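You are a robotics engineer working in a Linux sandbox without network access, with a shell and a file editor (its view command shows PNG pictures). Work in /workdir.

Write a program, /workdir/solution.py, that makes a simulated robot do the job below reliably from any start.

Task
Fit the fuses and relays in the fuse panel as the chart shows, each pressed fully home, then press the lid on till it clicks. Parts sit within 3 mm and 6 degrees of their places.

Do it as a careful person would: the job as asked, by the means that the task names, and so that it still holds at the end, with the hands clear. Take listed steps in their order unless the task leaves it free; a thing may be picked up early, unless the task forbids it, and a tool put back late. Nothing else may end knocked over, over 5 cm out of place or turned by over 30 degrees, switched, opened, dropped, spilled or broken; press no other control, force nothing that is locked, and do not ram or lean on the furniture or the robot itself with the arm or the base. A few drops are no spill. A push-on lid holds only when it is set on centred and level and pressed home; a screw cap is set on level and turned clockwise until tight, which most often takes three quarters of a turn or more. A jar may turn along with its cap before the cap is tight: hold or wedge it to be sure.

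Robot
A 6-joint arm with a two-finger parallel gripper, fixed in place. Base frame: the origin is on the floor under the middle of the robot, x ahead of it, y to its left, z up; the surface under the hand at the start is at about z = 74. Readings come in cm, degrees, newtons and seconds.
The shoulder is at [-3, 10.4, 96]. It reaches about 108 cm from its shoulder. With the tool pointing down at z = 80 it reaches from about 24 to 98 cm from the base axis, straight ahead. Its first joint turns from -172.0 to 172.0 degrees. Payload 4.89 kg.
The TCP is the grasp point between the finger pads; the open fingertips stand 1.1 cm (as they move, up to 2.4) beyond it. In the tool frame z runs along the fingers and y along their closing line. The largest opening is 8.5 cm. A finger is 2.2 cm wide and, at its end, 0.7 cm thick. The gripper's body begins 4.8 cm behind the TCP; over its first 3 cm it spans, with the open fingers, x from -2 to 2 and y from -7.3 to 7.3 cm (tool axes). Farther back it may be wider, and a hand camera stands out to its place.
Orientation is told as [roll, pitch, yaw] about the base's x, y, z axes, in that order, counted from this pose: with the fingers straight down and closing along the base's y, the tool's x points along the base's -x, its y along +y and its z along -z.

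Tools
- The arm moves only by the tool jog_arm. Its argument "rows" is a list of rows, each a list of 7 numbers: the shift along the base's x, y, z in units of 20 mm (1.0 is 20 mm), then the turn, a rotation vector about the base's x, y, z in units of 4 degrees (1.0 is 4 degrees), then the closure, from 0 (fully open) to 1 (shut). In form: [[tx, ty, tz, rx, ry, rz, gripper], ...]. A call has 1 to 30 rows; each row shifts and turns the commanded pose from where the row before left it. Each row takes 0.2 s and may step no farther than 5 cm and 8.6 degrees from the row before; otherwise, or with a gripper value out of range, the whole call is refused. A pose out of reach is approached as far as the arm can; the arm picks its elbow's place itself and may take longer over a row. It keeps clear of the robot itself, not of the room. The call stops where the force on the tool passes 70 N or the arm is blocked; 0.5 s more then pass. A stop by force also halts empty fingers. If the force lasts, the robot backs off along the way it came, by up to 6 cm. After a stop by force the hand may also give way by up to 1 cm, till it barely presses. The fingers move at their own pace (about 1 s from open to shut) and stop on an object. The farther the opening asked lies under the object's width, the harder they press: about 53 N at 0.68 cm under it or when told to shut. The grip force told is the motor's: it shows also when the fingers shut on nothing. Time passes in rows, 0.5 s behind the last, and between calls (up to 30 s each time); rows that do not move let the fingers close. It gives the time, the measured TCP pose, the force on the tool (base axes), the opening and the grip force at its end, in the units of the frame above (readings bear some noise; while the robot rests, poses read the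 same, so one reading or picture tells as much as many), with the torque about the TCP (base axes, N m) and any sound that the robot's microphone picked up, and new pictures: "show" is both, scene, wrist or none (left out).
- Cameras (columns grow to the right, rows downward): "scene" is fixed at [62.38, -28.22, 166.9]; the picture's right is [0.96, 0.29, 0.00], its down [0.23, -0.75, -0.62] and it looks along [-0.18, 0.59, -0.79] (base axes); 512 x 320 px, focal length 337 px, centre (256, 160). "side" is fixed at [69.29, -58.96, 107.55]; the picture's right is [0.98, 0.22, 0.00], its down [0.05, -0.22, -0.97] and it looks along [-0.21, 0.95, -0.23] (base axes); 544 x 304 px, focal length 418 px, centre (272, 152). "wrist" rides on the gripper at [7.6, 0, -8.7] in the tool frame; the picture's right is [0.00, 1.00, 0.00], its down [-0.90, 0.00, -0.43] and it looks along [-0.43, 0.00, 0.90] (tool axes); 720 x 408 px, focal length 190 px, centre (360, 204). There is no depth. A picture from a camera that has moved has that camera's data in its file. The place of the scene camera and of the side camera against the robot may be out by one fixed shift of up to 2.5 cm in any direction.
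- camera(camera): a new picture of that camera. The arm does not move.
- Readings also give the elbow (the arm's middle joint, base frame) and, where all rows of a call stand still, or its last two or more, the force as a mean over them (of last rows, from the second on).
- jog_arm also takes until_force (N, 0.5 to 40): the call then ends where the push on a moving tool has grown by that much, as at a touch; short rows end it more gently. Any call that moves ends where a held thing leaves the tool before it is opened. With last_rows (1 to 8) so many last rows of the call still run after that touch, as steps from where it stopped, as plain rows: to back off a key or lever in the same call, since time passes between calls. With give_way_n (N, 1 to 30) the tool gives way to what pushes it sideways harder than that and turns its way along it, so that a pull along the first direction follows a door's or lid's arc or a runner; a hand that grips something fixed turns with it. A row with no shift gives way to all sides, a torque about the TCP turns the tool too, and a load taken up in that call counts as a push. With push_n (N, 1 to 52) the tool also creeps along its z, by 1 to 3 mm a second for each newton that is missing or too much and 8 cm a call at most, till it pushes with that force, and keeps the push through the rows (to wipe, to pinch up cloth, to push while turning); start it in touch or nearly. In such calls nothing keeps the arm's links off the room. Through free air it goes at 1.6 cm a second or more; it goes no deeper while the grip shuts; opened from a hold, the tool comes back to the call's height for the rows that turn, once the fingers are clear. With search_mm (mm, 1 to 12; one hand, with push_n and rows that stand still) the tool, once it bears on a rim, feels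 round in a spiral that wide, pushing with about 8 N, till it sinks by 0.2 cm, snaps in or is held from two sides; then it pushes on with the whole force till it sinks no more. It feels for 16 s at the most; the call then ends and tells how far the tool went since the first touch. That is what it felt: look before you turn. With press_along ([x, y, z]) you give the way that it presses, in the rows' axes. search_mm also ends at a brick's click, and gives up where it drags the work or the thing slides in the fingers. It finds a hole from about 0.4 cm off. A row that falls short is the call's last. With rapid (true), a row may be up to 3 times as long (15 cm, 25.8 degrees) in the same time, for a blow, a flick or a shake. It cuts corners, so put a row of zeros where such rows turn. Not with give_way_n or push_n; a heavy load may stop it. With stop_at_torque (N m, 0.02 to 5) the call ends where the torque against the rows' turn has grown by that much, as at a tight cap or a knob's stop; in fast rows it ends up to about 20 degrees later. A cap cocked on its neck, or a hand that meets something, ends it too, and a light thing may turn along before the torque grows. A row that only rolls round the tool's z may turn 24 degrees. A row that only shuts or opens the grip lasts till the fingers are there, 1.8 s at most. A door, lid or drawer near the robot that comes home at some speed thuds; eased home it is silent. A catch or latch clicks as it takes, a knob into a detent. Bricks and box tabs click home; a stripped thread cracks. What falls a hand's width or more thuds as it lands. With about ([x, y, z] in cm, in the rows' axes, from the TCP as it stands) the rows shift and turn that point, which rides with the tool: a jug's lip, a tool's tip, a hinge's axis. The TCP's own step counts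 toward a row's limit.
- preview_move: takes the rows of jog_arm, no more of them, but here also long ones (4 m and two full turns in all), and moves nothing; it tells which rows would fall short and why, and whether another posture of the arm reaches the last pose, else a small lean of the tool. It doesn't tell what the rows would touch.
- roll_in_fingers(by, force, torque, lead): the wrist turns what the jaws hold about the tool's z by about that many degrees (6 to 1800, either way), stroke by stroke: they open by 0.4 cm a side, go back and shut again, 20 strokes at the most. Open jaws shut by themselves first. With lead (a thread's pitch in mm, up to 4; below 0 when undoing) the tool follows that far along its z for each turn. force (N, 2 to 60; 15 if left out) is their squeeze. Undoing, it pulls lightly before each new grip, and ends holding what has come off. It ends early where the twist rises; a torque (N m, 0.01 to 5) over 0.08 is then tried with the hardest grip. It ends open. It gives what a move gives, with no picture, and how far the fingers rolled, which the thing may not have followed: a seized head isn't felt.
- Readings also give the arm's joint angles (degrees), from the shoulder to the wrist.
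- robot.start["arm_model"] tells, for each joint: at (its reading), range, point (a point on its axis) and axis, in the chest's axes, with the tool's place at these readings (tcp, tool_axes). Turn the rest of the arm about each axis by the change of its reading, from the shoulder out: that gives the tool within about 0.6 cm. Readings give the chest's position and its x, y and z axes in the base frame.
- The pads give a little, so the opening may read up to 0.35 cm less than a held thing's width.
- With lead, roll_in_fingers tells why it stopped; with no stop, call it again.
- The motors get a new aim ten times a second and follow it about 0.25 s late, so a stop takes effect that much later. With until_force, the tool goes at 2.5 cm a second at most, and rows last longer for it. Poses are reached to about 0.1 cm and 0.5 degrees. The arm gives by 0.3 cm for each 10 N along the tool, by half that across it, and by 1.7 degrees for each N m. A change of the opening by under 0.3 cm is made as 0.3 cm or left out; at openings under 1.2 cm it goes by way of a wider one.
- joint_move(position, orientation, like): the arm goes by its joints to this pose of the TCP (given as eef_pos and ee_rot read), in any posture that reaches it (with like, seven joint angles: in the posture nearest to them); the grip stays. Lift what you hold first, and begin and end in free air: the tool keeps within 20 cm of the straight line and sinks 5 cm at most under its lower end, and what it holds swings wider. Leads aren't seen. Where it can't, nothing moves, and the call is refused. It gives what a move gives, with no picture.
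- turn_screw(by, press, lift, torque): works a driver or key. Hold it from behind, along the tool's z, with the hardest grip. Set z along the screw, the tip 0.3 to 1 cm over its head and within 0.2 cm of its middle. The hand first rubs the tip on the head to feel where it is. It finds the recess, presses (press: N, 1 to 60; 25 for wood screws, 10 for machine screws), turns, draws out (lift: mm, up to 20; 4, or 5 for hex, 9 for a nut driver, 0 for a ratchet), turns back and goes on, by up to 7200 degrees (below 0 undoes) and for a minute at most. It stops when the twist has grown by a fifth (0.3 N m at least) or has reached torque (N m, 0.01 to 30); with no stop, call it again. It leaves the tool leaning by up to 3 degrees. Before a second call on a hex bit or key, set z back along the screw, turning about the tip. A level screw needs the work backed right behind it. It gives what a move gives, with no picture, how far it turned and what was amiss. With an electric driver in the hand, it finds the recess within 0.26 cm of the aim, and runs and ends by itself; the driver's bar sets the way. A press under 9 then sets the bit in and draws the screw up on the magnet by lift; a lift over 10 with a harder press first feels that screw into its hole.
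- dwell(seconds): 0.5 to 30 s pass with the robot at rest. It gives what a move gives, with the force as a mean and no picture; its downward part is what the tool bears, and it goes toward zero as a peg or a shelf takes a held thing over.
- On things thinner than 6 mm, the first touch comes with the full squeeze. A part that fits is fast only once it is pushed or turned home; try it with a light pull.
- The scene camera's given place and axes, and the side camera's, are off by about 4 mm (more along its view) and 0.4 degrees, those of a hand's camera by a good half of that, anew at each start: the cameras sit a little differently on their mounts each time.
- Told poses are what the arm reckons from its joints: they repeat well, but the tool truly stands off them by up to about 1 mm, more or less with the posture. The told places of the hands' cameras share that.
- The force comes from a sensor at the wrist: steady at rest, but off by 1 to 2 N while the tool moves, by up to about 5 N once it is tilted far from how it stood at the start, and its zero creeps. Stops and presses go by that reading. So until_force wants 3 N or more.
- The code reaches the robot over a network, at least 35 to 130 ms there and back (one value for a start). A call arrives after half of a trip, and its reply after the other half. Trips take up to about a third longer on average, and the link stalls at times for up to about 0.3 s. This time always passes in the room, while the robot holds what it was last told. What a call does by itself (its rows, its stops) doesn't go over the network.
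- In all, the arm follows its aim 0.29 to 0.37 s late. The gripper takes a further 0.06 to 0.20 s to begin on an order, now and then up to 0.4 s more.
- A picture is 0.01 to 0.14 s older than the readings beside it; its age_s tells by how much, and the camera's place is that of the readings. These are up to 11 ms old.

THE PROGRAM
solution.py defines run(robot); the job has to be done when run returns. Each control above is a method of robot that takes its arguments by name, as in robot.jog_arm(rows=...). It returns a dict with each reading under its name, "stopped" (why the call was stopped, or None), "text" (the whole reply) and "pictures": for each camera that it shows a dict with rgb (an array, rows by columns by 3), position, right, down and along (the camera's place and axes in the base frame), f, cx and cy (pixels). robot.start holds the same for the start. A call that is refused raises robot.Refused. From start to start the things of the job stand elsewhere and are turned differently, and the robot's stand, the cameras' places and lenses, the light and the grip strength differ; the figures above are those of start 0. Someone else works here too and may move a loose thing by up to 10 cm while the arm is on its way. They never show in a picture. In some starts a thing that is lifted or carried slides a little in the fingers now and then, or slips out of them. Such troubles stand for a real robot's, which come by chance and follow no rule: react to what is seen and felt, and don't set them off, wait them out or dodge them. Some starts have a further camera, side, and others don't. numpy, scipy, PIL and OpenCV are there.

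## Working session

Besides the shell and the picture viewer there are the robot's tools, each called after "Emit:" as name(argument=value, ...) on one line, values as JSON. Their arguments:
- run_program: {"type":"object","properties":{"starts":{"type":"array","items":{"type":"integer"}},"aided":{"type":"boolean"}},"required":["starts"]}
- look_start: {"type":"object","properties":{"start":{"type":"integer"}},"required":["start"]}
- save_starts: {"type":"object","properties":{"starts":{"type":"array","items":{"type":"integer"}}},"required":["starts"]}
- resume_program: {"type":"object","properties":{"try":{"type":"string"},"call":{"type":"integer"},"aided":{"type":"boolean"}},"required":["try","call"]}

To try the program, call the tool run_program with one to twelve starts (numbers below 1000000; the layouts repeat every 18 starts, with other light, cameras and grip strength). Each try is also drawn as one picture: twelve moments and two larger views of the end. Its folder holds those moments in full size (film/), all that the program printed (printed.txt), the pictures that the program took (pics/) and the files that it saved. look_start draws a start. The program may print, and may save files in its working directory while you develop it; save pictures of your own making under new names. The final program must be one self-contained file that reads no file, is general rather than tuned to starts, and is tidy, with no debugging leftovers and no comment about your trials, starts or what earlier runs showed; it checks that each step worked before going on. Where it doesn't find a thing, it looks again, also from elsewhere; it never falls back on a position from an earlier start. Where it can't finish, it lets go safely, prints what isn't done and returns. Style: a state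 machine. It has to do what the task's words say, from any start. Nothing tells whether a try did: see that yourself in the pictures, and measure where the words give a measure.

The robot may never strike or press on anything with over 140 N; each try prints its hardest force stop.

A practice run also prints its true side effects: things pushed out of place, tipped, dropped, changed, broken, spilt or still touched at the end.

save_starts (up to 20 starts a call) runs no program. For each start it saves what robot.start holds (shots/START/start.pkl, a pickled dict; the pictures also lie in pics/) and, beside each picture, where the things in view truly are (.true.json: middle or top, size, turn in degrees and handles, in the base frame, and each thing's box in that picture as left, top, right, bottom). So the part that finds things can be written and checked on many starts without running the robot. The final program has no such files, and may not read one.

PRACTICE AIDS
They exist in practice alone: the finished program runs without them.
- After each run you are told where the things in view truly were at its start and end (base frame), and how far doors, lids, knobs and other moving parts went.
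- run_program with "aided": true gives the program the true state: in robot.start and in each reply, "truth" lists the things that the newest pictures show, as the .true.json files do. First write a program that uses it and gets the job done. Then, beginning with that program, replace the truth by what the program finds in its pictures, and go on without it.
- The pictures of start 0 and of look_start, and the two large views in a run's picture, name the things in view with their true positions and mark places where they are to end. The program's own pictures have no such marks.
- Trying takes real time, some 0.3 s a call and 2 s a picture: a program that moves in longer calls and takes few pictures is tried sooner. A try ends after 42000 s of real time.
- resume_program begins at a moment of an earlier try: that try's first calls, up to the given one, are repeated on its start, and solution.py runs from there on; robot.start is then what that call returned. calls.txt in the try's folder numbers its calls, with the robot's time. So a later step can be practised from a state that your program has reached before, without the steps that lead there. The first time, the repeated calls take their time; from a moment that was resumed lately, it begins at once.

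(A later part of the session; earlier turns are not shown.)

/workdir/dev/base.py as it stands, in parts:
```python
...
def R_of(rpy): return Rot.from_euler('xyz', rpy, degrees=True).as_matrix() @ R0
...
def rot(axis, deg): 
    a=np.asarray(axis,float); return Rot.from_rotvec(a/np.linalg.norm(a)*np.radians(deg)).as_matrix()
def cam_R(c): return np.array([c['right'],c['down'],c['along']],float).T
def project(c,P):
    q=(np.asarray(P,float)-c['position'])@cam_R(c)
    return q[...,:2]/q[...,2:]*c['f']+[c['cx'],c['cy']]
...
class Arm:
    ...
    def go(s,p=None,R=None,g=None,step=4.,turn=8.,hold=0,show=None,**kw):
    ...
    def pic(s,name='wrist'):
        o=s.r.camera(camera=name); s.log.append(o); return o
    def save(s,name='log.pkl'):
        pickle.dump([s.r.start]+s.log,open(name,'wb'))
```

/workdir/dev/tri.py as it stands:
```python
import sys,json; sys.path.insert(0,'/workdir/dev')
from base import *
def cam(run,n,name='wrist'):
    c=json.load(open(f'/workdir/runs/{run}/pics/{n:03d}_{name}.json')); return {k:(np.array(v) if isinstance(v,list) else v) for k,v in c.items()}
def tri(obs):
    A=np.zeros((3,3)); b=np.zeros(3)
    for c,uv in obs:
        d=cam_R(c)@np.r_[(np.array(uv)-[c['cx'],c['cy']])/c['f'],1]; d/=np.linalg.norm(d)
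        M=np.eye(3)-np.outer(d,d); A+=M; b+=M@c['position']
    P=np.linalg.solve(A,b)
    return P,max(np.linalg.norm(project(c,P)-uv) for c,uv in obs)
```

Emit:
run_program(starts=[0])

```text
start 0: the program crashed; ended at 127 s after 69 calls; force stops 0; side effects: none; picture: runs/004_start0/film.png
truly, at the start (base frame, cm): black relay middle [17.3, 53.8, 75.4], turned 133.0 degrees; brown relay middle [35.3, 46.4, 75.7], turned -135.0 degrees; purple relay middle [26.9, 41.4, 75.4], turned 84.0 degrees; white relay middle [20.1, 70.4, 75.4], turned 176.0 degrees; orange fuse middle [54.1, 53.8, 74.4], turned 18.0 degrees; green fuse middle [80.8, 25.1, 74.7], turned 104.0 degrees; blue fuse middle [41.7, 16.0, 74.4], turned 151.0 degrees; yellow fuse middle [51.4, 17.0, 74.4], turned -61.0 degrees; red fuse middle [88.2, 26.2, 74.4], turned 39.0 degrees; green fuse middle [43.4, 35.6, 74.4], turned 18.0 degrees; yellow fuse middle [77.8, 30.9, 74.4], turned -134.0 degrees; red fuse middle [63.8, 29.1, 74.8], turned 45.0 degrees; yellow fuse middle [71.2, 32.5, 74.5], turned -132.0 degrees; orange fuse middle [66.4, 13.2, 74.7], turned 9.0 degrees; green fuse middle [79.2, 12.6, 74.4], turned -103.0 degrees; blue fuse middle [80.2, 9.6, 74.4], turned 77.0 degrees
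truly, at the end (base frame, cm): black relay middle [17.3, 53.8, 75.4], turned 133.0 degrees; brown relay middle [35.3, 46.4, 75.7], turned -135.0 degrees; purple relay middle [26.9, 41.4, 75.4], turned 84.0 degrees; white relay middle [20.1, 70.4, 75.4], turned 176.0 degrees; orange fuse middle [54.1, 53.8, 74.4], turned 18.0 degrees; green fuse middle [80.8, 25.1, 74.7], turned 104.0 degrees; blue fuse middle [41.7, 16.0, 74.4], turned 151.0 degrees; yellow fuse middle [51.4, 17.0, 74.4], turned -61.0 degrees; red fuse middle [88.2, 26.2, 74.4], turned 39.0 degrees; green fuse middle [43.4, 35.6, 74.4], turned 18.0 degrees; yellow fuse middle [77.8, 30.9, 74.4], turned -134.0 degrees; red fuse middle [63.8, 29.1, 74.8], turned 45.0 degrees; yellow fuse middle [71.2, 32.5, 74.5], turned -132.0 degrees; orange fuse middle [66.4, 13.2, 74.7], turned 9.0 degrees; green fuse middle [79.2, 12.6, 74.4], turned -103.0 degrees; blue fuse middle [80.2, 9.6, 74.4], turned 77.0 degrees
49] [0.1, -25.2, -44.9] [45.9, 33.2, 0.0, 98.6, 131.5, 115.2, 90.9]
[57.2  36.8  84.12] [0, 0, -45.0] [57.26, 36.85, 84.11] [0.1, 0.0, -44.9] [23.4, 29.8, 0.0, 99.0, 128.9, 89.9, 68.3]
[60.49 33.51 83.5 ] [0, -25, 135.0] [60.44, 33.63, 83.5] [0.0, -24.9, 135.0] [11.7, 34.8, 0.0, 91.1, 111.5, 69.4, -126.0]
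[50.4  43.6  84.12] [0, 0, 135.0] [50.37, 43.78, 84.06] [0.0, -0.3, 135.1] [32.1, 29.0, 0.0, 100.4, 129.3, 89.8, -103.0]
[51.39 39.71 83.68] [0, 5, 210.0] [51.22, 40.21, 83.68] [-0.2, 4.6, -155.6] [28.9, 26.3, 0.0, 107.5, 138.4, 90.1, -175.5]
[67.3 25.1 81. ] [0, 0, 135.0] [67.12, 25.65, 80.98] [0.4, -0.5, 129.5] [11.0, 36.1, 0.0, 93.7, 129.1, 89.8, -118.5]
[71.86 22.86 81.  ] [0, -15, 45.0] [71.65, 23.28, 81.02] [1.7, -15.3, 39.4] [4.9, 36.4, 0.0, 99.0, 147.1, 80.0, -33.7]
[73.67 18.73 84.  ] [0, 0, -45.0] [73.49, 19.29, 84.0] [0.3, -0.3, -50.6] [5.0, 37.6, 0.0, 85.6, 123.7, 90.0, 55.6]
[31.2 57.6 81. ] [0, -10, 45.0] [31.02, 58.09, 81.0] [1.5, -10.4, 39.2] [55.0, 31.0, 0.0, 107.7, 149.1, 91.4, 15.5]
[26.83 59.17 84.  ] [0, 0, 135.0] [26.7, 59.7, 83.98] [0.5, -0.3, 129.4] [58.4, 30.0, 0.0, 98.7, 128.4, 89.5, -70.9]
[35.3  76.24 87.  ] [0, -20, 75.0] [35.19, 76.72, 87.0] [2.7, -20.2, 68.9] [57.9, 44.0, 0.0, 77.1, 140.4, 83.6, -10.4]
[34.55 77.66 87.  ] [0, -5, 145.0] [34.47, 78.16, 86.99] [1.1, -5.3, 139.3] [59.1, 53.0, 0.0, 52.4, 105.3, 84.6, -80.2]
[27.   42.37 78.5 ] [0, -30, 84] [26.89, 42.86, 78.45] [3.6, -30.2, 77.5] [35.7, 25.3, 0.0, 145.2, 191.5, 67.6, -38.6]
[26.42 41.45 79.5 ] [0, -30, -6] [26.21, 41.88, 79.48] [3.8, -30.2, -12.7] [61.6, 24.6, 0.0, 134.2, 171.8, 117.7, 70.0]
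[27.38 41.35 79.5 ] [0, -30, 174] [27.16, 41.9, 79.5] [3.8, -29.9, 167.4] [36.1, 23.7, 0.0, 117.3, 117.4, 70.8, -136.4]
[42.32 17.12 77.5 ] [0, -20, 61] [42.05, 17.72, 77.49] [2.5, -20.1, 54.9] [-5.6, 15.9, 0.0, 150.2, 174.0, 71.3, -59.6]
[42.82 15.38 77.5 ] [0, -20, -29] [42.58, 16.05, 77.54] [2.6, -20.0, -35.0] [12.0, 20.4, 0.0, 147.5, 183.8, 102.6, 44.7]
Traceback (most recent call last):
  File "solution.py", line 86, in run
    a.go([62,-26,90],R_of([0,0,yaw]),g,hold=8); o=a.pic('side'); a.pic('wrist'); print(o['eef_pos'],o['finger_gap'])
                                                                                       ~^^^^^^^^^^^
KeyError: 'eef_pos'
```

```bash
cd /workdir; cat > dev/ex3.py <<'EOF'
def run(robot):
    a=Arm(robot)
    a.go([55,5,98])
    for yaw,g in [(12,0),(12,1),(-78,1),(-78,0.6),(-78,0),(102,0)]:
        o=a.go([62,-26,90],R_of([0,0,yaw]),g,hold=8); print(o['eef_pos'],o['ee_rot'],o['finger_gap']); o=a.pic('side'); a.pic('wrist')
    print(o.keys(),o['text'])
    a.go([58,5,80],R_of([0,0,30]),1,hold=6)
    for g in (1,0.66,0.45,0):
        o=a.go([58,5,77.2],None,g,hold=8,show='wrist'); print(o['eef_pos'],o['ee_rot'],o['finger_gap'],o['mean force'])
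        o=a.go([58,5,74.5],None,g,step=0.1,until_force=4); 
        o=robot.dwell(seconds=0.5); print('TOUCH',g,o['eef_pos'],o['mean force'],o['finger_gap'])
        o=a.go(a.p-[0,0,0.3],hold=4); print('  more',o['eef_pos'],o['mean force'],o['finger_gap'])
        a.go([58,5,77.2])
    a.go([58,5,85])
    a.save()
EOF
cat dev/base.py dev/ex3.py > solution.py; ls runs/004_start0/pics | grep png | tr '\n' ' '
```

```text
000_scene.png 000_side.png 000_wrist.png 003_wrist.png 007_wrist.png 011_wrist.png 014_wrist.png 018_wrist.png 022_wrist.png 027_wrist.png 031_wrist.png 035_wrist.png 039_wrist.png 043_wrist.png 047_wrist.png 051_wrist.png 055_wrist.png 058_wrist.png 062_wrist.png 066_wrist.png 070_wrist.png 075_wrist.png 081_wrist.png 085_wrist.png 089_side.png 090_wrist.png 
```

Emit:
run_program(starts=[0], aided=true)

```text
start 0: the program ran to its end; ended at 75 s after 42 calls; force stops 0; side effects: none; picture: runs/005_start0/film.png
truly, at the start (base frame, cm): black relay middle [17.3, 53.8, 75.4], turned 133.0 degrees; brown relay middle [35.3, 46.4, 75.7], turned -135.0 degrees; purple relay middle [26.9, 41.4, 75.4], turned 84.0 degrees; white relay middle [20.1, 70.4, 75.4], turned 176.0 degrees; orange fuse middle [54.1, 53.8, 74.4], turned 18.0 degrees; green fuse middle [80.8, 25.1, 74.7], turned 104.0 degrees; blue fuse middle [41.7, 16.0, 74.4], turned 151.0 degrees; yellow fuse middle [51.4, 17.0, 74.4], turned -61.0 degrees; red fuse middle [88.2, 26.2, 74.4], turned 39.0 degrees; green fuse middle [43.4, 35.6, 74.4], turned 18.0 degrees; yellow fuse middle [77.8, 30.9, 74.4], turned -134.0 degrees; red fuse middle [63.8, 29.1, 74.8], turned 45.0 degrees; yellow fuse middle [71.2, 32.5, 74.5], turned -132.0 degrees; orange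 fuse middle [66.4, 13.2, 74.7], turned 9.0 degrees; green fuse middle [79.2, 12.6, 74.4], turned -103.0 degrees; blue fuse middle [80.2, 9.6, 74.4], turned 77.0 degrees
truly, at the end (base frame, cm): black relay middle [17.3, 53.8, 75.4], turned 133.0 degrees; brown relay middle [35.3, 46.4, 75.7], turned -135.0 degrees; purple relay middle [26.9, 41.4, 75.4], turned 84.0 degrees; white relay middle [20.1, 70.4, 75.4], turned 176.0 degrees; orange fuse middle [54.1, 53.8, 74.4], turned 18.0 degrees; green fuse middle [80.8, 25.1, 74.7], turned 104.0 degrees; blue fuse middle [41.7, 16.0, 74.4], turned 151.0 degrees; yellow fuse middle [51.4, 17.0, 74.4], turned -61.0 degrees; red fuse middle [88.2, 26.2, 74.4], turned 39.0 degrees; green fuse middle [43.4, 35.6, 74.4], turned 18.0 degrees; yellow fuse middle [77.8, 30.9, 74.4], turned -134.0 degrees; red fuse middle [63.8, 29.1, 74.8], turned 45.0 degrees; yellow fuse middle [71.2, 32.5, 74.5], turned -132.0 degrees; orange fuse middle [66.4, 13.2, 74.7], turned 9.0 degrees; green fuse middle [79.2, 12.6, 74.4], turned -103.0 degrees; blue fuse middle [80.2, 9.6, 74.4], turned 77.0 degrees
0.0, 0.0], [0.0, 1.0, 0.0], [0.0, 0.0, 1.0]]
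stopped in row 12: the force on the tool changed by as much as was asked; the commanded pose now lies on the row's line, as far along as the tool got
TOUCH 1 [58.01, 5.04, 76.36] [-0.64, 0.5, 0.6] 0.0
  more [58.0, 5.04, 76.36] [-2.75, 0.62, 8.05] 0.0
[58.03, 5.03, 77.18] [-0.1, 0.2, 30.1] 2.89 [-0.52, 0.46, -0.72]
STOP clock: 48.2
eef_pos: [58.01, 5.02, 76.34]
ee_rot: [0.0, 0.2, 30.1]
contact_force: [-0.5, 0.6, 0.5]
torque: [-0.04, -0.08, 0.01]
finger_gap: 2.89
grasp_force: 0.0
joint angles: [-9.3, 27.5, 0.0, 120.2, 147.6, 90.1, -39.4]
elbow: [25.5, -2.48, 133.69]
joints allow a turn about the tool's z of: [210.0, -130.0]
chest position: [-0.01, 0.0, 96.01]
chest axes: [[1.0, 0.0, 0.0], [0.0, 1.0, 0.0], [0.0, 0.0, 1.0]]
stopped in row 11: the force on the tool changed by as much as was asked; the commanded pose now lies on the row's line, as far along as the tool got
TOUCH 0.66 [58.01, 5.02, 76.34] [-0.23, 0.61, 0.34] 2.89
  more [58.02, 5.01, 76.33] [-1.94, 0.42, 7.71] 2.92
[58.01, 5.01, 77.14] [-0.1, 0.2, 30.1] 4.66 [-1.1, 0.37, 0.22]
STOP clock: 57.8
eef_pos: [58.01, 5.02, 76.1]
ee_rot: [0.0, 0.2, 30.1]
contact_force: [-1.4, 0.7, 0.1]
torque: [-0.09, -0.22, 0.0]
finger_gap: 4.66
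grasp_force: 0.1
joint angles: [-9.3, 27.8, 0.0, 120.2, 148.0, 90.1, -39.4]
elbow: [25.7, -2.51, 133.61]
joints allow a turn about the tool's z of: [210.0, -130.0]
chest position: [-0.01, 0.0, 96.01]
chest axes: [[1.0, 0.0, 0.0], [0.0, 1.0, 0.0], [0.0, 0.0, 1.0]]
stopped in row 13: the force on the tool changed by as much as was asked; the commanded pose now lies on the row's line, as far along as the tool got
TOUCH 0.45 [58.01, 5.02, 76.1] [-1.06, 0.3, 0.5] 4.66
  more [58.02, 5.01, 76.08] [-2.66, -0.09, 7.67] 4.74
[58.0, 4.98, 77.22] [-0.1, 0.1, 30.1] 8.47 [-0.74, 0.31, 0.67]
STOP clock: 70.0
eef_pos: [58.02, 4.99, 75.07]
ee_rot: [0.0, 0.1, 30.1]
contact_force: [-0.6, 0.5, 1.5]
torque: [-0.06, -0.11, 0.01]
finger_gap: 8.47
grasp_force: 0.5
joint angles: [-9.4, 29.2, 0.0, 120.4, 149.5, 90.1, -39.5]
elbow: [26.6, -2.71, 133.1]
joints allow a turn about the tool's z of: [210.0, -130.0]
chest position: [-0.01, 0.0, 96.01]
chest axes: [[1.0, 0.0, 0.0], [0.0, 1.0, 0.0], [0.0, 0.0, 1.0]]
stopped in row 25: the force on the tool changed by as much as was asked; the commanded pose now lies on the row's line, as far along as the tool got
TOUCH 0 [58.02, 4.99, 75.07] [-0.8, 0.5, 1.51] 8.47
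  more [58.03, 4.99, 75.04] [-2.23, 0.75, 7.57] 8.55
```

```bash
cd /workdir; ls runs/005_start0/pics | grep png | tr '\n' ' '; python3 - <<'EOF'
import sys,glob; sys.path.insert(0,'dev')
from tri import *
import cv2
fs=sorted(glob.glob('runs/005_start0/pics/*_side.png'))[1:]
c=cam('005_start0',0,'side')
ims=[]
for f,(yaw,g) in zip(fs,[(12,0),(12,1),(-78,1),(-78,0.6),(-78,0),(102,0)]):
    im=cv2.imread(f); S=2
    im=cv2.resize(im,None,fx=S,fy=S,interpolation=cv2.INTER_CUBIC)
    R=R_of([0,0,yaw]); p=np.array([62,-26,90])
    ims.append(im[:, 300:800])
W=np.vstack([np.hstack(ims[:3]),np.hstack(ims[3:])])
cv2.imwrite('v/a.png',W)
EOF
```

```text
000_scene.png 000_side.png 000_wrist.png 004_side.png 005_wrist.png 007_side.png 008_wrist.png 011_side.png 012_wrist.png 014_side.png 015_wrist.png 018_side.png 019_wrist.png 023_side.png 024_wrist.png 026_wrist.png 033_wrist.png 039_wrist.png 046_wrist.png 
```

View /workdir/v/a.png

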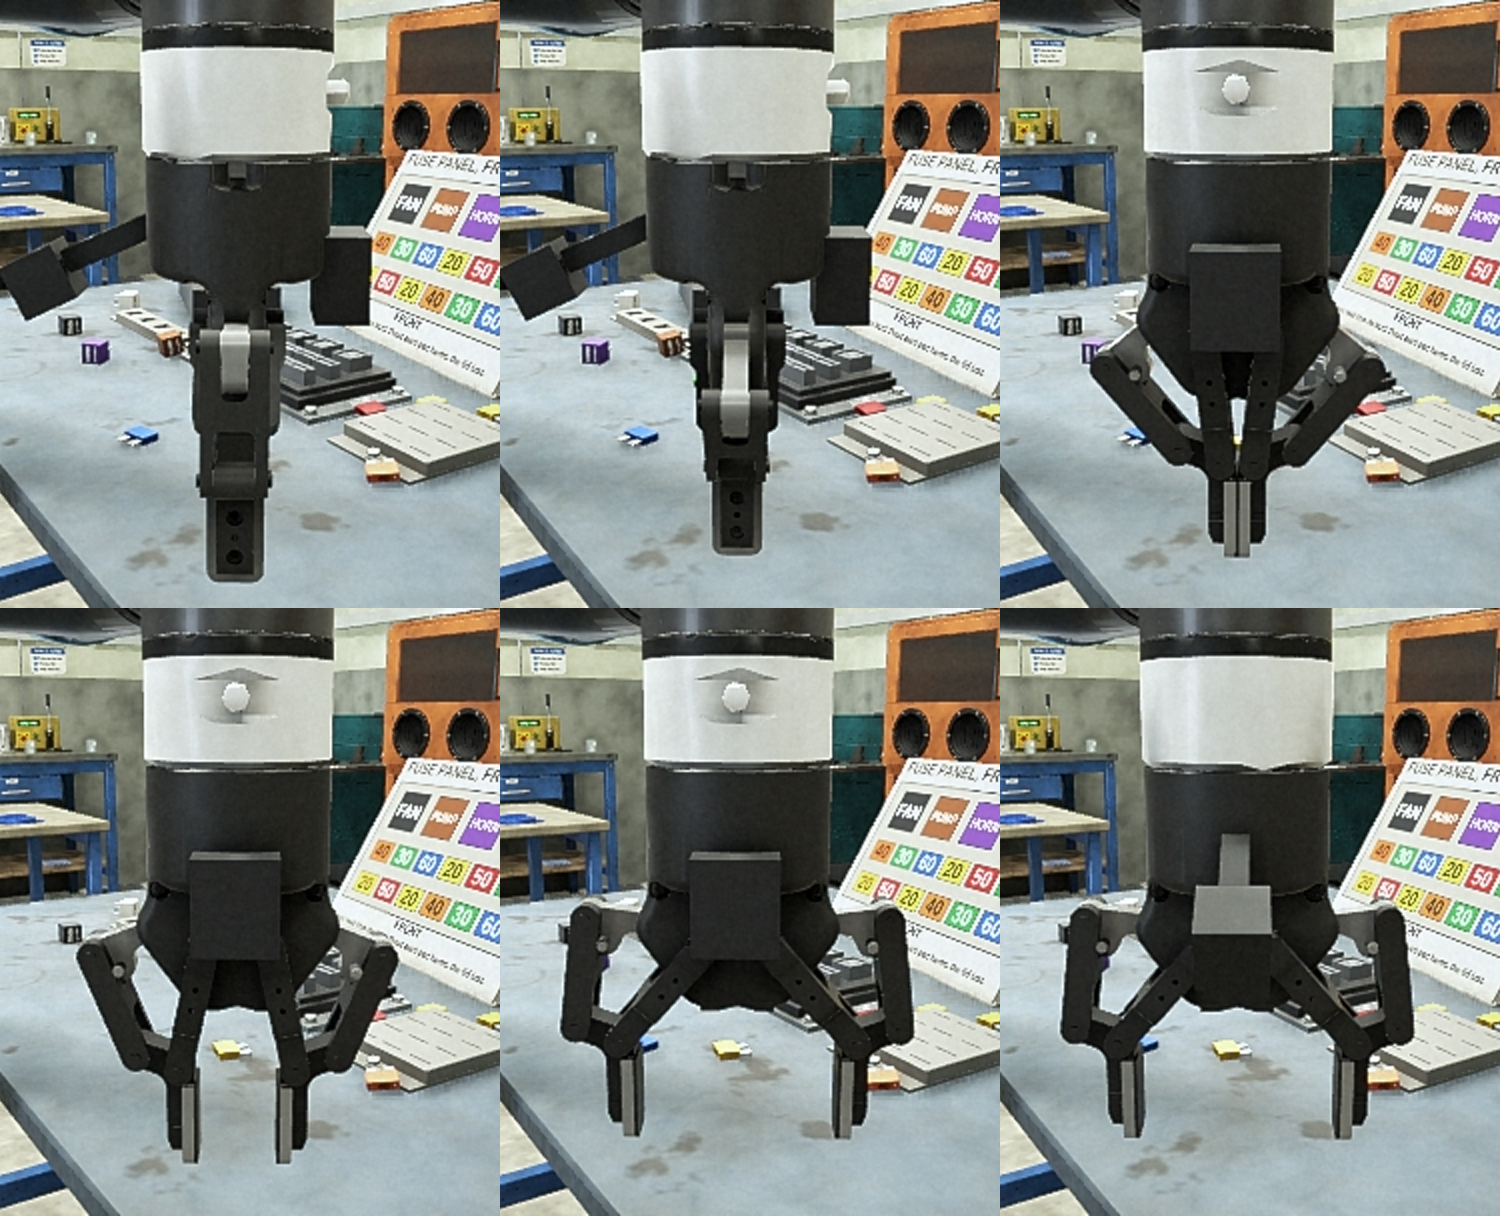

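```bash
cd /workdir; cat >> dev/tri.py <<'EOF'
import cv2
def rect(im,c,O,U,V,ur,vr,res,grid=1.0):
    """picture of plane O+u*U+v*V (u right, v down)"""
    u=np.arange(ur[0],ur[1],res)+res/2; v=np.arange(vr[0],vr[1],res)+res/2
    P=np.asarray(O)+u[None,:,None]*np.asarray(U)+v[:,None,None]*np.asarray(V)
    uv=(project(c,P)-0.5).astype(np.float32)
    out=cv2.remap(im,uv[...,0],uv[...,1],cv2.INTER_CUBIC)
    if grid:
        for a in np.arange(np.ceil(ur[0]/grid),ur[1]/grid)*grid:
            for b in np.arange(np.ceil(vr[0]/grid),vr[1]/grid)*grid:
                x,y=int((a-ur[0])/res),int((b-vr[0])/res)
                big=abs(a)<1e-6 or abs(b)<1e-6
                cv2.circle(out,(x,y),2 if big else 1,(0,0,255) if big else (0,255,255),-1)
        for a in np.arange(np.ceil(ur[0]/grid),ur[1]/grid)*grid: cv2.putText(out,f'{a:g}',(int((a-ur[0])/res)-6,12),0,0.35,(0,0,255),1)
        for b in np.arange(np.ceil(vr[0]/grid),vr[1]/grid)*grid: cv2.putText(out,f'{b:g}',(0,int((b-vr[0])/res)+4),0,0.35,(0,0,255),1)
    return out
EOF
python3 - <<'EOF'
import sys,glob; sys.path.insert(0,'dev')
from tri import *
fs=sorted(glob.glob('runs/005_start0/pics/*_side.png'))[1:]
c=cam('005_start0',0,'side')
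p=np.array([62,-26,90.])
# shift camera so the closed fingertips agree
c1=project(c,p+[0,0,-2.36]); print(c1*2-[300,0])
out=[]
for i,yaw,ax in [(1,12,0),(3,-78,1),(5,102,1)]:
    R=R_of([0,0,yaw]); im=cv2.imread(fs[i]); im=(255*(im/255.)**0.6).astype(np.uint8)
    out.append(rect(im,c,p+[-0.55,0,0.45],R[:,ax],R[:,2],(-8,11) if ax==0 else (-8,8),(-17,4),1/30))
cv2.imwrite('v/a.png',np.hstack(out))
EOF
```

```text
[245.42182832 566.64699498]
```

View /workdir/v/a.png

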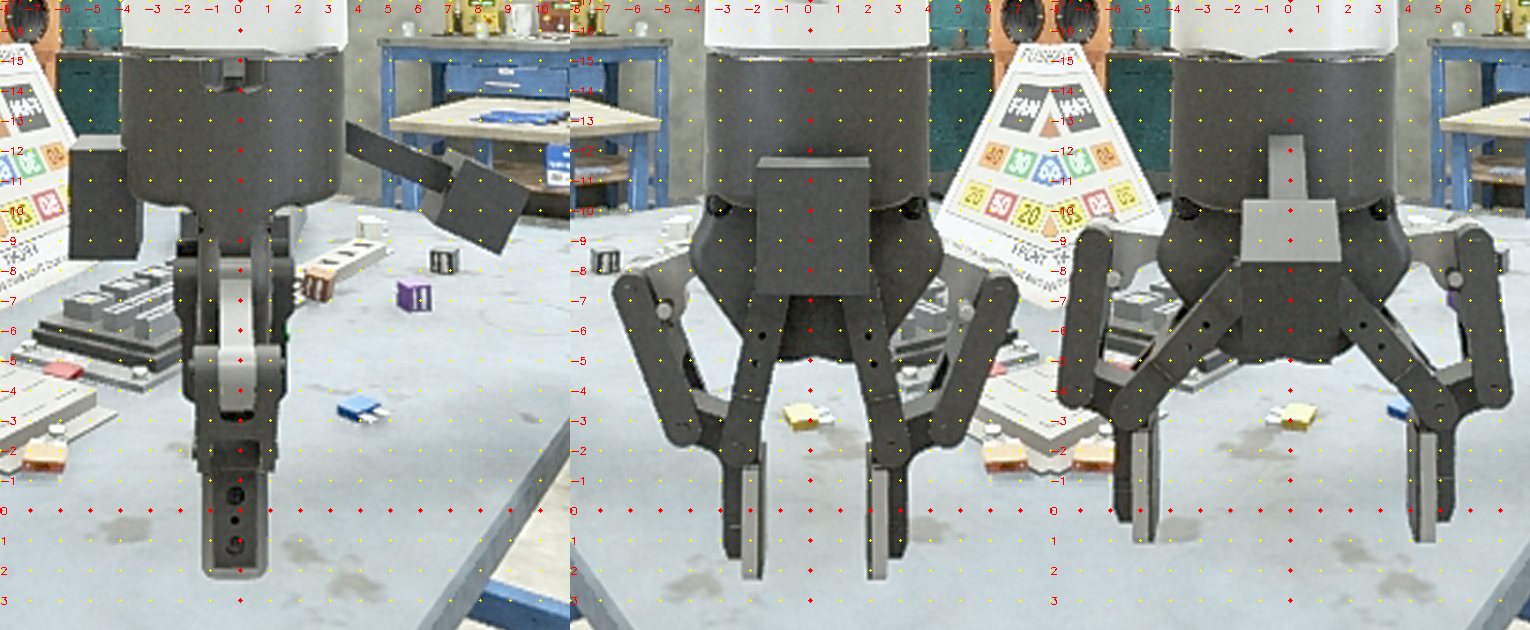

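```bash
cd /workdir; python3 - <<'EOF'
import sys,glob; sys.path.insert(0,'dev')
from tri import *
Rp=rot([0,0,1],-44.8)
O=np.array([53.1,39.5,79.1])
out=[]
for n in (3,):
    c=cam('004_start0',n); im=cv2.imread(f'runs/004_start0/pics/{n:03d}_wrist.png')
    out.append(rect(im,c,O,Rp[:,0],-Rp[:,1],(-13,13),(-8,8),1/55))
cv2.imwrite('v/a.png',np.vstack(out))
ims=[cv2.imread(f'runs/004_start0/pics/{n:03d}_wrist.png') for n in (14,18,27,35)]
cv2.imwrite('v/b.png',np.vstack([np.hstack(ims[:2]),np.hstack(ims[2:])]))
EOF
```

```text
(no output)
```

View /workdir/v/a.png

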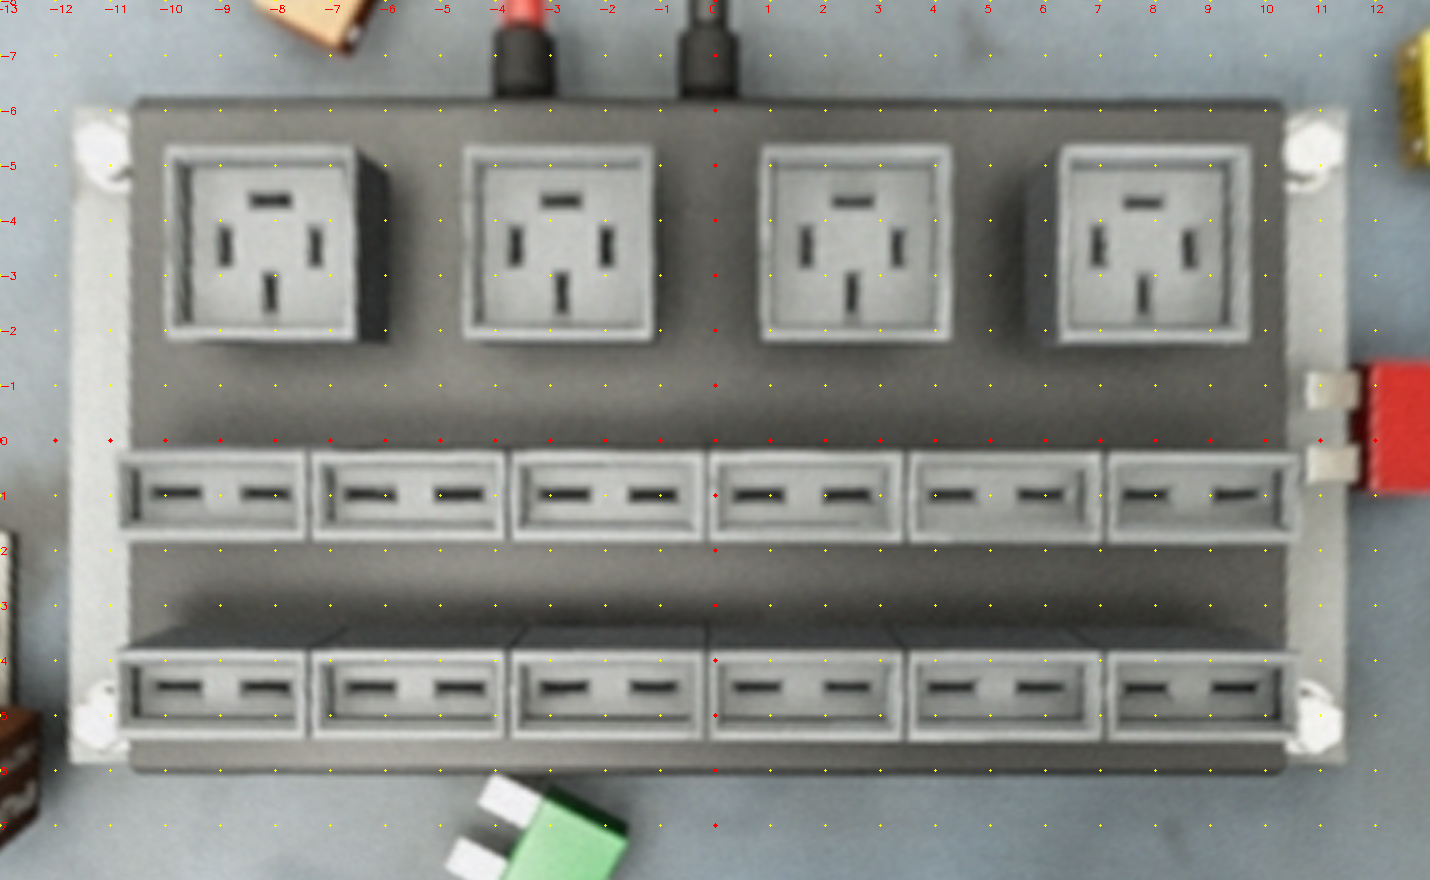

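View /workdir/v/b.png

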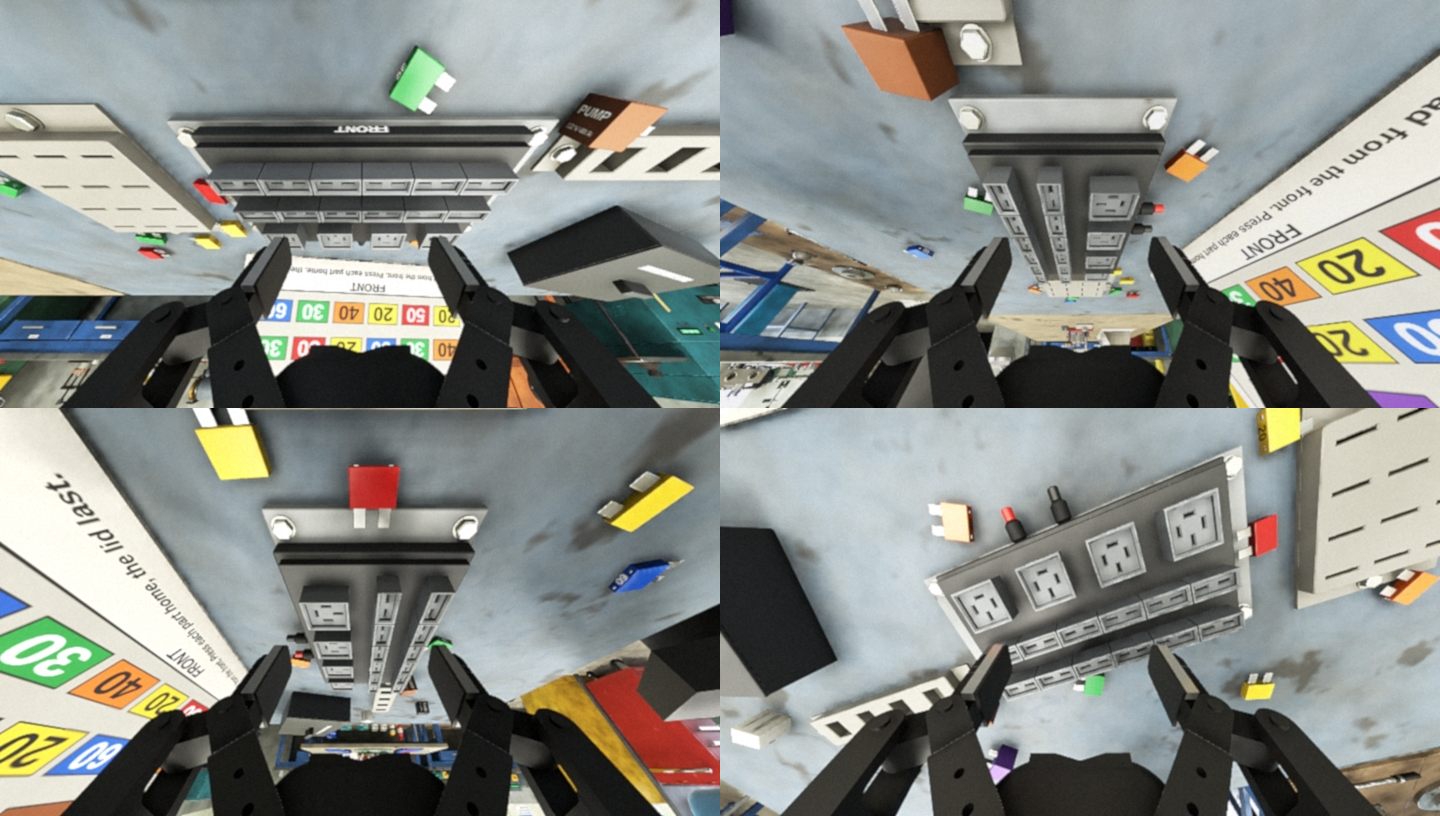

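```bash
cd /workdir; cat > dev/geo.py <<'EOF'
"""dev tool: fit free dimensions of box models to edges in many views"""
import sys; sys.path.insert(0,'/workdir/dev')
from tri import *
from scipy.optimize import least_squares
CAMR=np.array([[0,1,0],[-0.9031,0,-0.4295],[-0.4295,0,0.9031]]).T
def load(run,n):
    c=cam(run,n); im=cv2.imread(f'/workdir/runs/{run}/pics/{n:03d}_wrist.png')
    R=cam_R(c); U,_,V=np.linalg.svd(R)
    return dict(p=c['position'],R=U@V,f=c['f'],c=np.array([c['cx'],c['cy']]),im=im.astype(np.float32),raw=im,n=n)
def true_cam(v,he): return v['p']+v['R']@he[:3], v['R']@Rot.from_rotvec(np.radians(he[3:])).as_matrix()
def proj(v,he,P):
    p,R=true_cam(v,he); q=(P-p)@R
    return q[:,:2]/np.maximum(q[:,2:],0.1)*v['f']+v['c'],q[:,2]
def box_segs(lo,hi,which='all'):
    S=[]
    for a in range(3):
        b,c=(a+1)%3,(a+2)%3
        for u in (lo[b],hi[b]):
            for w in (lo[c],hi[c]):
                A=np.zeros(3);B=np.zeros(3);A[a],B[a]=lo[a],hi[a];A[b]=B[b]=u;A[c]=B[c]=w
                if which=='top' and not(A[2]==hi[2] and B[2]==hi[2]): continue
                if which=='nobottom' and (A[2]==lo[2] and B[2]==lo[2]): continue
                S.append((A,B))
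    return S
def rect_segs(cx,cy,hx,hy,z): return box_segs([cx-hx,cy-hy,z-1],[cx+hx,cy+hy,z],'top')
def hidden(o,P,boxes,eps=0.02):
    if not len(boxes): return np.zeros(len(P),bool)
    B=np.array(boxes,float); d=P-o; d=np.where(abs(d)<1e-9,1e-9,d)
    t0=(B[None,:,0]+eps-o)/d[:,None]; t1=(B[None,:,1]-eps-o)/d[:,None]
    n=np.minimum(t0,t1).max(2); f=np.maximum(t0,t1).min(2)
    return ((n<f)&(n<1)&(f>0)).any(1)
HAND=None
def hand_mask():
    global HAND
    if HAND is None:
        m=np.zeros((408,720),np.uint8)
        L=np.array([(55,408),(140,315),(170,296),(205,298),(228,284),(255,243),(272,232),(295,232),(296,262),(270,320),(262,325),(278,368),(305,341),(360,341),(360,408)])
        cv2.fillPoly(m,[L],1); cv2.fillPoly(m,[np.c_[720-L[:,0],L[:,1]]],1); HAND=cv2.dilate(m,np.ones((7,7),np.uint8))
    return HAND
def search(v,uv,nrm,reach):
    s=np.arange(-reach-1,reach+1.01,0.25); tan=np.c_[-nrm[:,1],nrm[:,0]]
    prof=0
    for k in (-1,0,1):
        q=(uv+k*tan-0.5)[:,None]+s[None,:,None]*nrm[:,None]
        prof=prof+cv2.remap(v['im'],q[...,0].astype(np.float32),q[...,1].astype(np.float32),cv2.INTER_CUBIC)/3
    g=np.linalg.norm(prof[:,4:]-prof[:,:-4],axis=2); s=s[2:-2]
    pk=(g[:,1:-1]>=g[:,:-2])&(g[:,1:-1]>g[:,2:])
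    sc=np.where(pk,g[:,1:-1]*np.exp(-0.5*(s[1:-1]/(0.7*reach))**2),0)
    i=sc.argmax(1)+1; r=np.arange(len(i)); a,b,c=g[r,i-1],g[r,i],g[r,i+1]
    off=s[i]+0.25*0.5*(a-c)/np.minimum(a-2*b+c,-1e-6)
    return off,np.where(sc.max(1)>0,b,0)
def fit(model,params,free,views,he,free_he=False,reaches=(4,3,2,1.5,1.5),step=0.25,minc=12,inset=0.12):
    """model(params)->(segs,boxes,R,t)"""
    params=dict(params); he=np.array(he,float)
    segs=model(params)[0]; idx=[];fr=[]
    for k,(A,B) in enumerate(segs):
        L=np.linalg.norm(B-A)
        if L<2*inset+0.05: continue
        n=max(1,int((L-2*inset)/step)); idx+= [k]*n; fr+=list((inset+(np.arange(n)+0.5)/n*(L-2*inset))/L)
    idx=np.array(idx);fr=np.array(fr)[:,None]
    def pts(pr):
        segs,boxes,R,t=model(pr); S=np.array(segs); A,B=S[idx,0],S[idx,1]
        P=A+(B-A)*fr; T=(B-A)/np.linalg.norm(B-A,axis=1,keepdims=True)
        return P,T,boxes,R,t
    for reach in reaches:
        P,T,boxes,R,t=pts(params); W=P@R.T+t; obs=[]
        for v in views:
            uv,z=proj(v,he,W); u2,_=proj(v,he,W+0.01*T@R.T); d=u2-uv; ln=np.linalg.norm(d,axis=1); d/=ln[:,None]+1e-12
            ok=(z>3)&(uv[:,0]>5)&(uv[:,0]<715)&(uv[:,1]>5)&(uv[:,1]<403)&(ln>0.04)
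            ok[ok]&=hand_mask()[uv[ok,1].astype(int),uv[ok,0].astype(int)]==0
            ok[ok]&=~hidden((true_cam(v,he)[0]-t)@R,P[ok],boxes)
            I=np.nonzero(ok)[0]
            if not len(I): continue
            nrm=np.c_[-d[I,1],d[I,0]]; off,g=search(v,uv[I],nrm,reach); k=g>minc
            obs.append((v,I[k],uv[I][k]+off[k,None]*nrm[k],nrm[k],np.minimum(g[k]/40,1)))
        def res(x):
            pr=dict(params); pr.update(zip(free,x)); h=x[len(free):] if free_he else he
            P,T,_,R,t=pts(pr); W=P@R.T+t
            return np.concatenate([w*((proj(v,h,W[I])[0]-q)*n).sum(1) for v,I,q,n,w in obs]+[(x-x0)*0.5])
        x0=np.r_[[params[k] for k in free],he if free_he else []]
        r=least_squares(res,x0,loss='cauchy',f_scale=reach/5,max_nfev=12)
        params.update(zip(free,r.x))
        if free_he: he=r.x[len(free):]
    print('n',len(r.fun),'mad',np.median(abs(r.fun)).round(3),{k:round(float(params[k]),3) for k in free},'he',he.round(3))
    P,T,boxes,R,t=pts(params); W=P@R.T+t
    return params,he,[(v,proj(v,he,W[I])[0]) for v,I,q,n,w in obs]
def draw(v,uv,S=3,pad=15):
    x0,y0=np.maximum(uv.min(0)-pad,0).astype(int); x1,y1=(uv.max(0)+pad).astype(int)
    im=cv2.resize(v['raw'][y0:y1,x0:x1],None,fx=S,fy=S,interpolation=cv2.INTER_CUBIC)
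    for q in (uv-[x0,y0])*S: cv2.circle(im,(int(q[0]),int(q[1])),1,(0,0,255),-1)
    return im
def sheet(ims,name,W=1500):
    rows=[];row=[];w=0
    for im in ims:
        im=im[:,:W]
        if w+im.shape[1]>W and row: rows.append(row);row=[];w=0
        row.append(im);w+=im.shape[1]
    rows.append(row)
    H=sum(max(i.shape[0] for i in r) for r in rows); out=np.full((H,W,3),255,np.uint8);y=0
    for r in rows:
        x=0
        for i in r: out[y:y+i.shape[0],x:x+i.shape[1]]=i;x+=i.shape[1]
        y+=max(i.shape[0] for i in r)
    cv2.imwrite(name,out)
EOF
cat > dev/g_panel.py <<'EOF'
from geo import *
V=[load('004_start0',n) for n in (3,7,11,14,18,22,27,31,35)]+[load('003_start0',n) for n in (3,7,11,14,18,22)]
def model(p):
    S=[];B=[]
    z=p['h']
    def socket(x,y,ox,oy,z):
        w=p['wall']
        S.extend(rect_segs(x,y,ox,oy,z))
        B.append(([x-ox,y-oy,p['deck']],[x+ox,y+oy,z-p['dep']]))
        for s in (-1,1):
            B.append(([x+min(s*ox,s*(ox-w)),y-oy,p['deck']],[x+max(s*ox,s*(ox-w)),y+oy,z]))
            B.append(([x-ox,y+min(s*oy,s*(oy-w)),p['deck']],[x+ox,y+max(s*oy,s*(oy-w)),z]))
    for i in range(6):
        for y in (p['y1'],p['y2']):
            x=(i-2.5)*p['fp']; socket(x,y,p['fx'],p['fy'],z)
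            for s in (-1,1): S.extend(rect_segs(x+s*p['bo'],y,p['bl'],p['bw'],z-p['dep']))
    for i in range(4):
        x=(i-1.5)*p['rp']; y=p['y0']; zz=p['hr']; socket(x,y,p['rx'],p['rx'],zz); zz-=p['depr']
        for s in (-1,1): S.extend(rect_segs(x+s*p['px'],y,p['pw'],p['pl'],zz))
        S.extend(rect_segs(x,y+p['pb'],p['pl'],p['pw'],zz)); S.extend(rect_segs(x,y-p['pf'],p['pw'],p['pl'],zz))
    for b in ([p['dx'],p['dy'],p['low'],p['deck']],[p['lx'],p['ly'],p['pz'],p['low']],[p['qx'],p['qy'],0,p['pz']]):
        lo,hi=[-b[0],-b[1],b[2]],[b[0],b[1],b[3]]; B.append((lo,hi)); S.extend(box_segs(lo,hi,'nobottom'))
    return S,B,rot([0,0,1],p['yaw']),np.array([p['x'],p['y'],74.])
p=dict(x=53.0,y=39.6,yaw=-44.9,h=5.1,hr=5.1,wall=0.2,deck=3.0,dep=0.35,depr=0.35,y1=-1,y2=-4.6,y0=3.6,fp=3.6,rp=5.4,fx=1.76,fy=0.76,rx=1.72,bo=0.82,bl=0.45,bw=0.1,px=0.84,pb=0.84,pf=0.84,pw=0.1,pl=0.37,dx=11.7,dy=6.7,low=2.0,lx=12.1,ly=7.1,pz=0.4,qx=14,qy=7.4)
he=np.zeros(6)
p,he,o=fit(model,p,['x','y','yaw','h','hr'],V,he,True,reaches=(5,4,3,2))
p,he,o=fit(model,p,[k for k in p if k not in('wall',)],V,he,True,reaches=(4,4,3,2,1.5,1.5))
pickle.dump((p,he),open('/workdir/dev/panel.pkl','wb'))
sheet([draw(*o[i],S=3) for i in (3,6)],'/workdir/v/a.png')
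EOF
cd dev; time python3 g_panel.py
```

```text
n 12885 mad 0.51 {'x': 52.972, 'y': 39.607, 'yaw': -45.006, 'h': 4.777, 'hr': 4.804} he [-0.014 -0.152  0.323 -0.295  0.11   0.162]
n 13302 mad 0.235 {'x': 52.949, 'y': 39.585, 'yaw': -45.005, 'h': 4.727, 'hr': 4.729, 'deck': 2.895, 'dep': 0.464, 'depr': 0.455, 'y1': -0.988, 'y2': -4.585, 'y0': 3.599, 'fp': 3.6, 'rp': 5.395, 'fx': 1.743, 'fy': 0.809, 'rx': 1.748, 'bo': 0.769, 'bl': 0.375, 'bw': 0.076, 'px': 0.838, 'pb': 0.835, 'pf': 0.387, 'pw': 0.092, 'pl': 0.207, 'dx': 11.69, 'dy': 6.725, 'low': 2.05, 'lx': 12.14, 'ly': 7.163, 'pz': 0.005, 'qx': 13.722, 'qy': 7.187} he [ 0.002 -0.124  0.414 -0.007  0.056  0.162]
real	0m13.801s
user	0m21.045s
sys	0m0.473s
```

View /workdir/v/a.png

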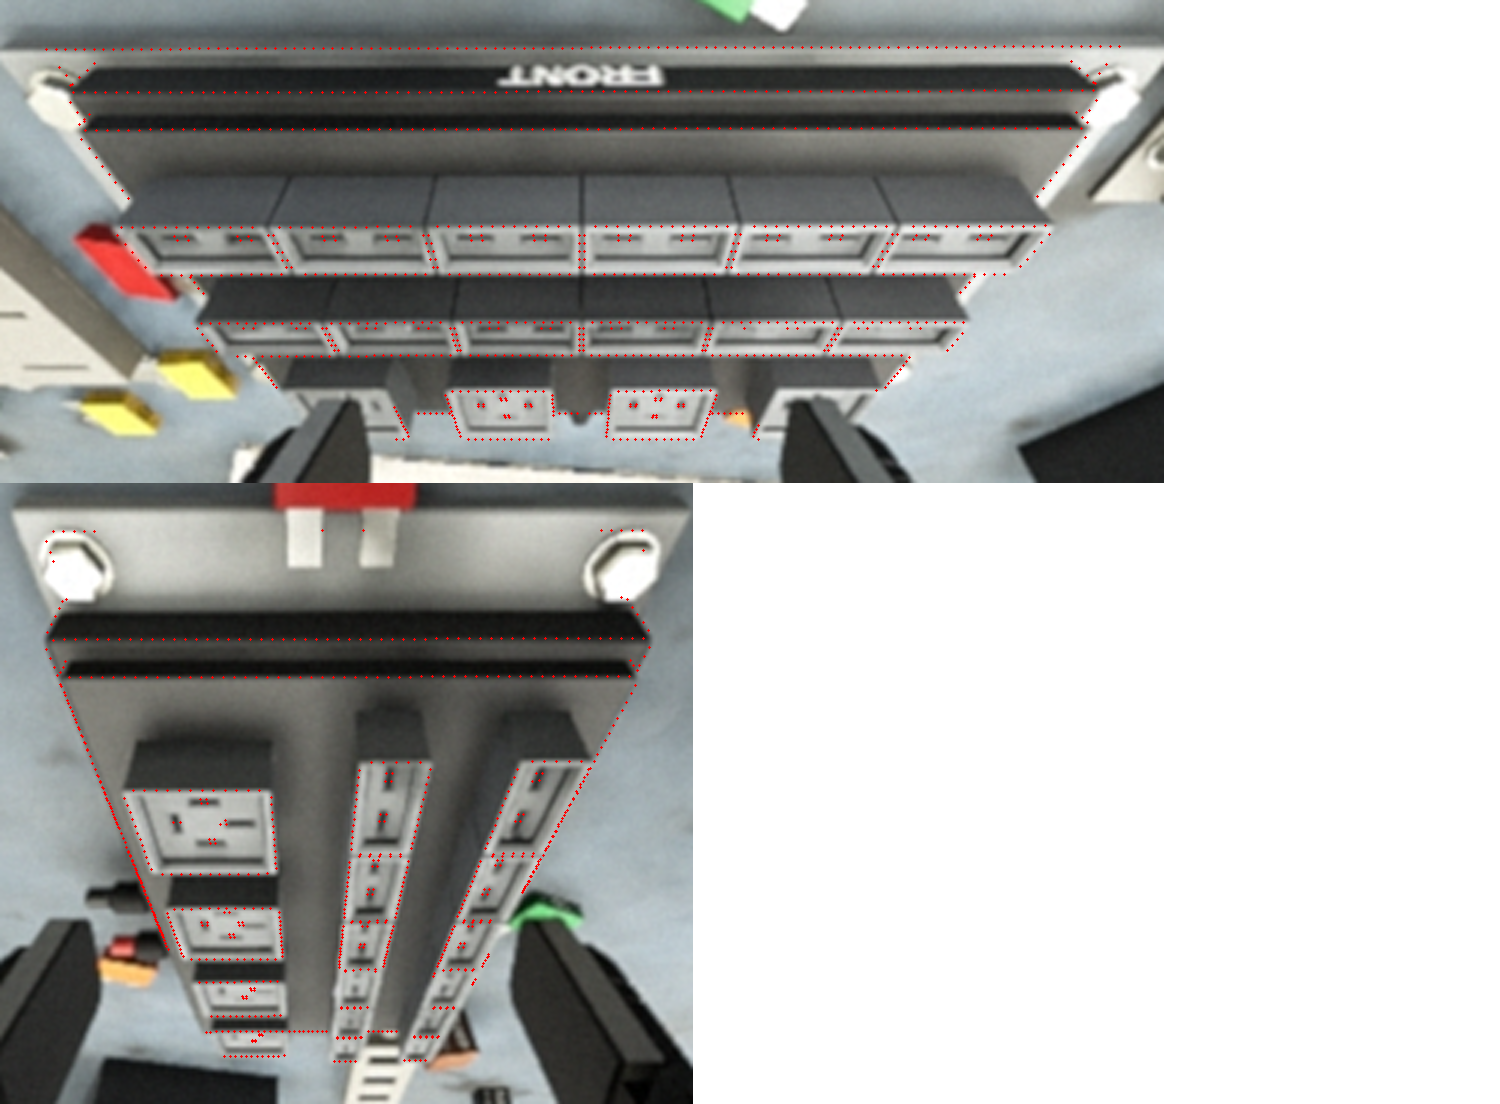

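```bash
cd /workdir/dev; cat >> geo.py <<'EOF'
def asdict(v,he):
    p,R=true_cam(v,he); return dict(position=p,right=R[:,0],down=R[:,1],along=R[:,2],f=v['f'],cx=v['c'][0],cy=v['c'][1])
EOF
python3 - <<'EOF'
from geo import *
p,he=pickle.load(open('panel.pkl','rb'))
Rp=rot([0,0,1],p['yaw']); O=np.array([p['x'],p['y'],74.])
def top(run,n,z,xr,yr,res=1/40,grid=1):
    v=load(run,n); return rect(v['raw'],asdict(v,he),O+[0,0,z],Rp[:,0],-Rp[:,1],xr,yr,res,grid)
sheet([top('004_start0',27,0.3,(11,18),(-9,9),1/30),top('004_start0',35,1.0,(-6,3),(-12,-5),1/40),top('004_start0',7,4.27,(-10,-6),(-6,2),1/70,0.5),
 top('004_start0',39,2.0,(18,34),(-9,9),1/30),top('004_start0',39,0.3,(18,34),(-10,10),1/30),top('004_start0',51,2.0,(-42,-16),(-1,8),1/36)],'/workdir/v/a.png')
EOF
```

```text
(no output)
```

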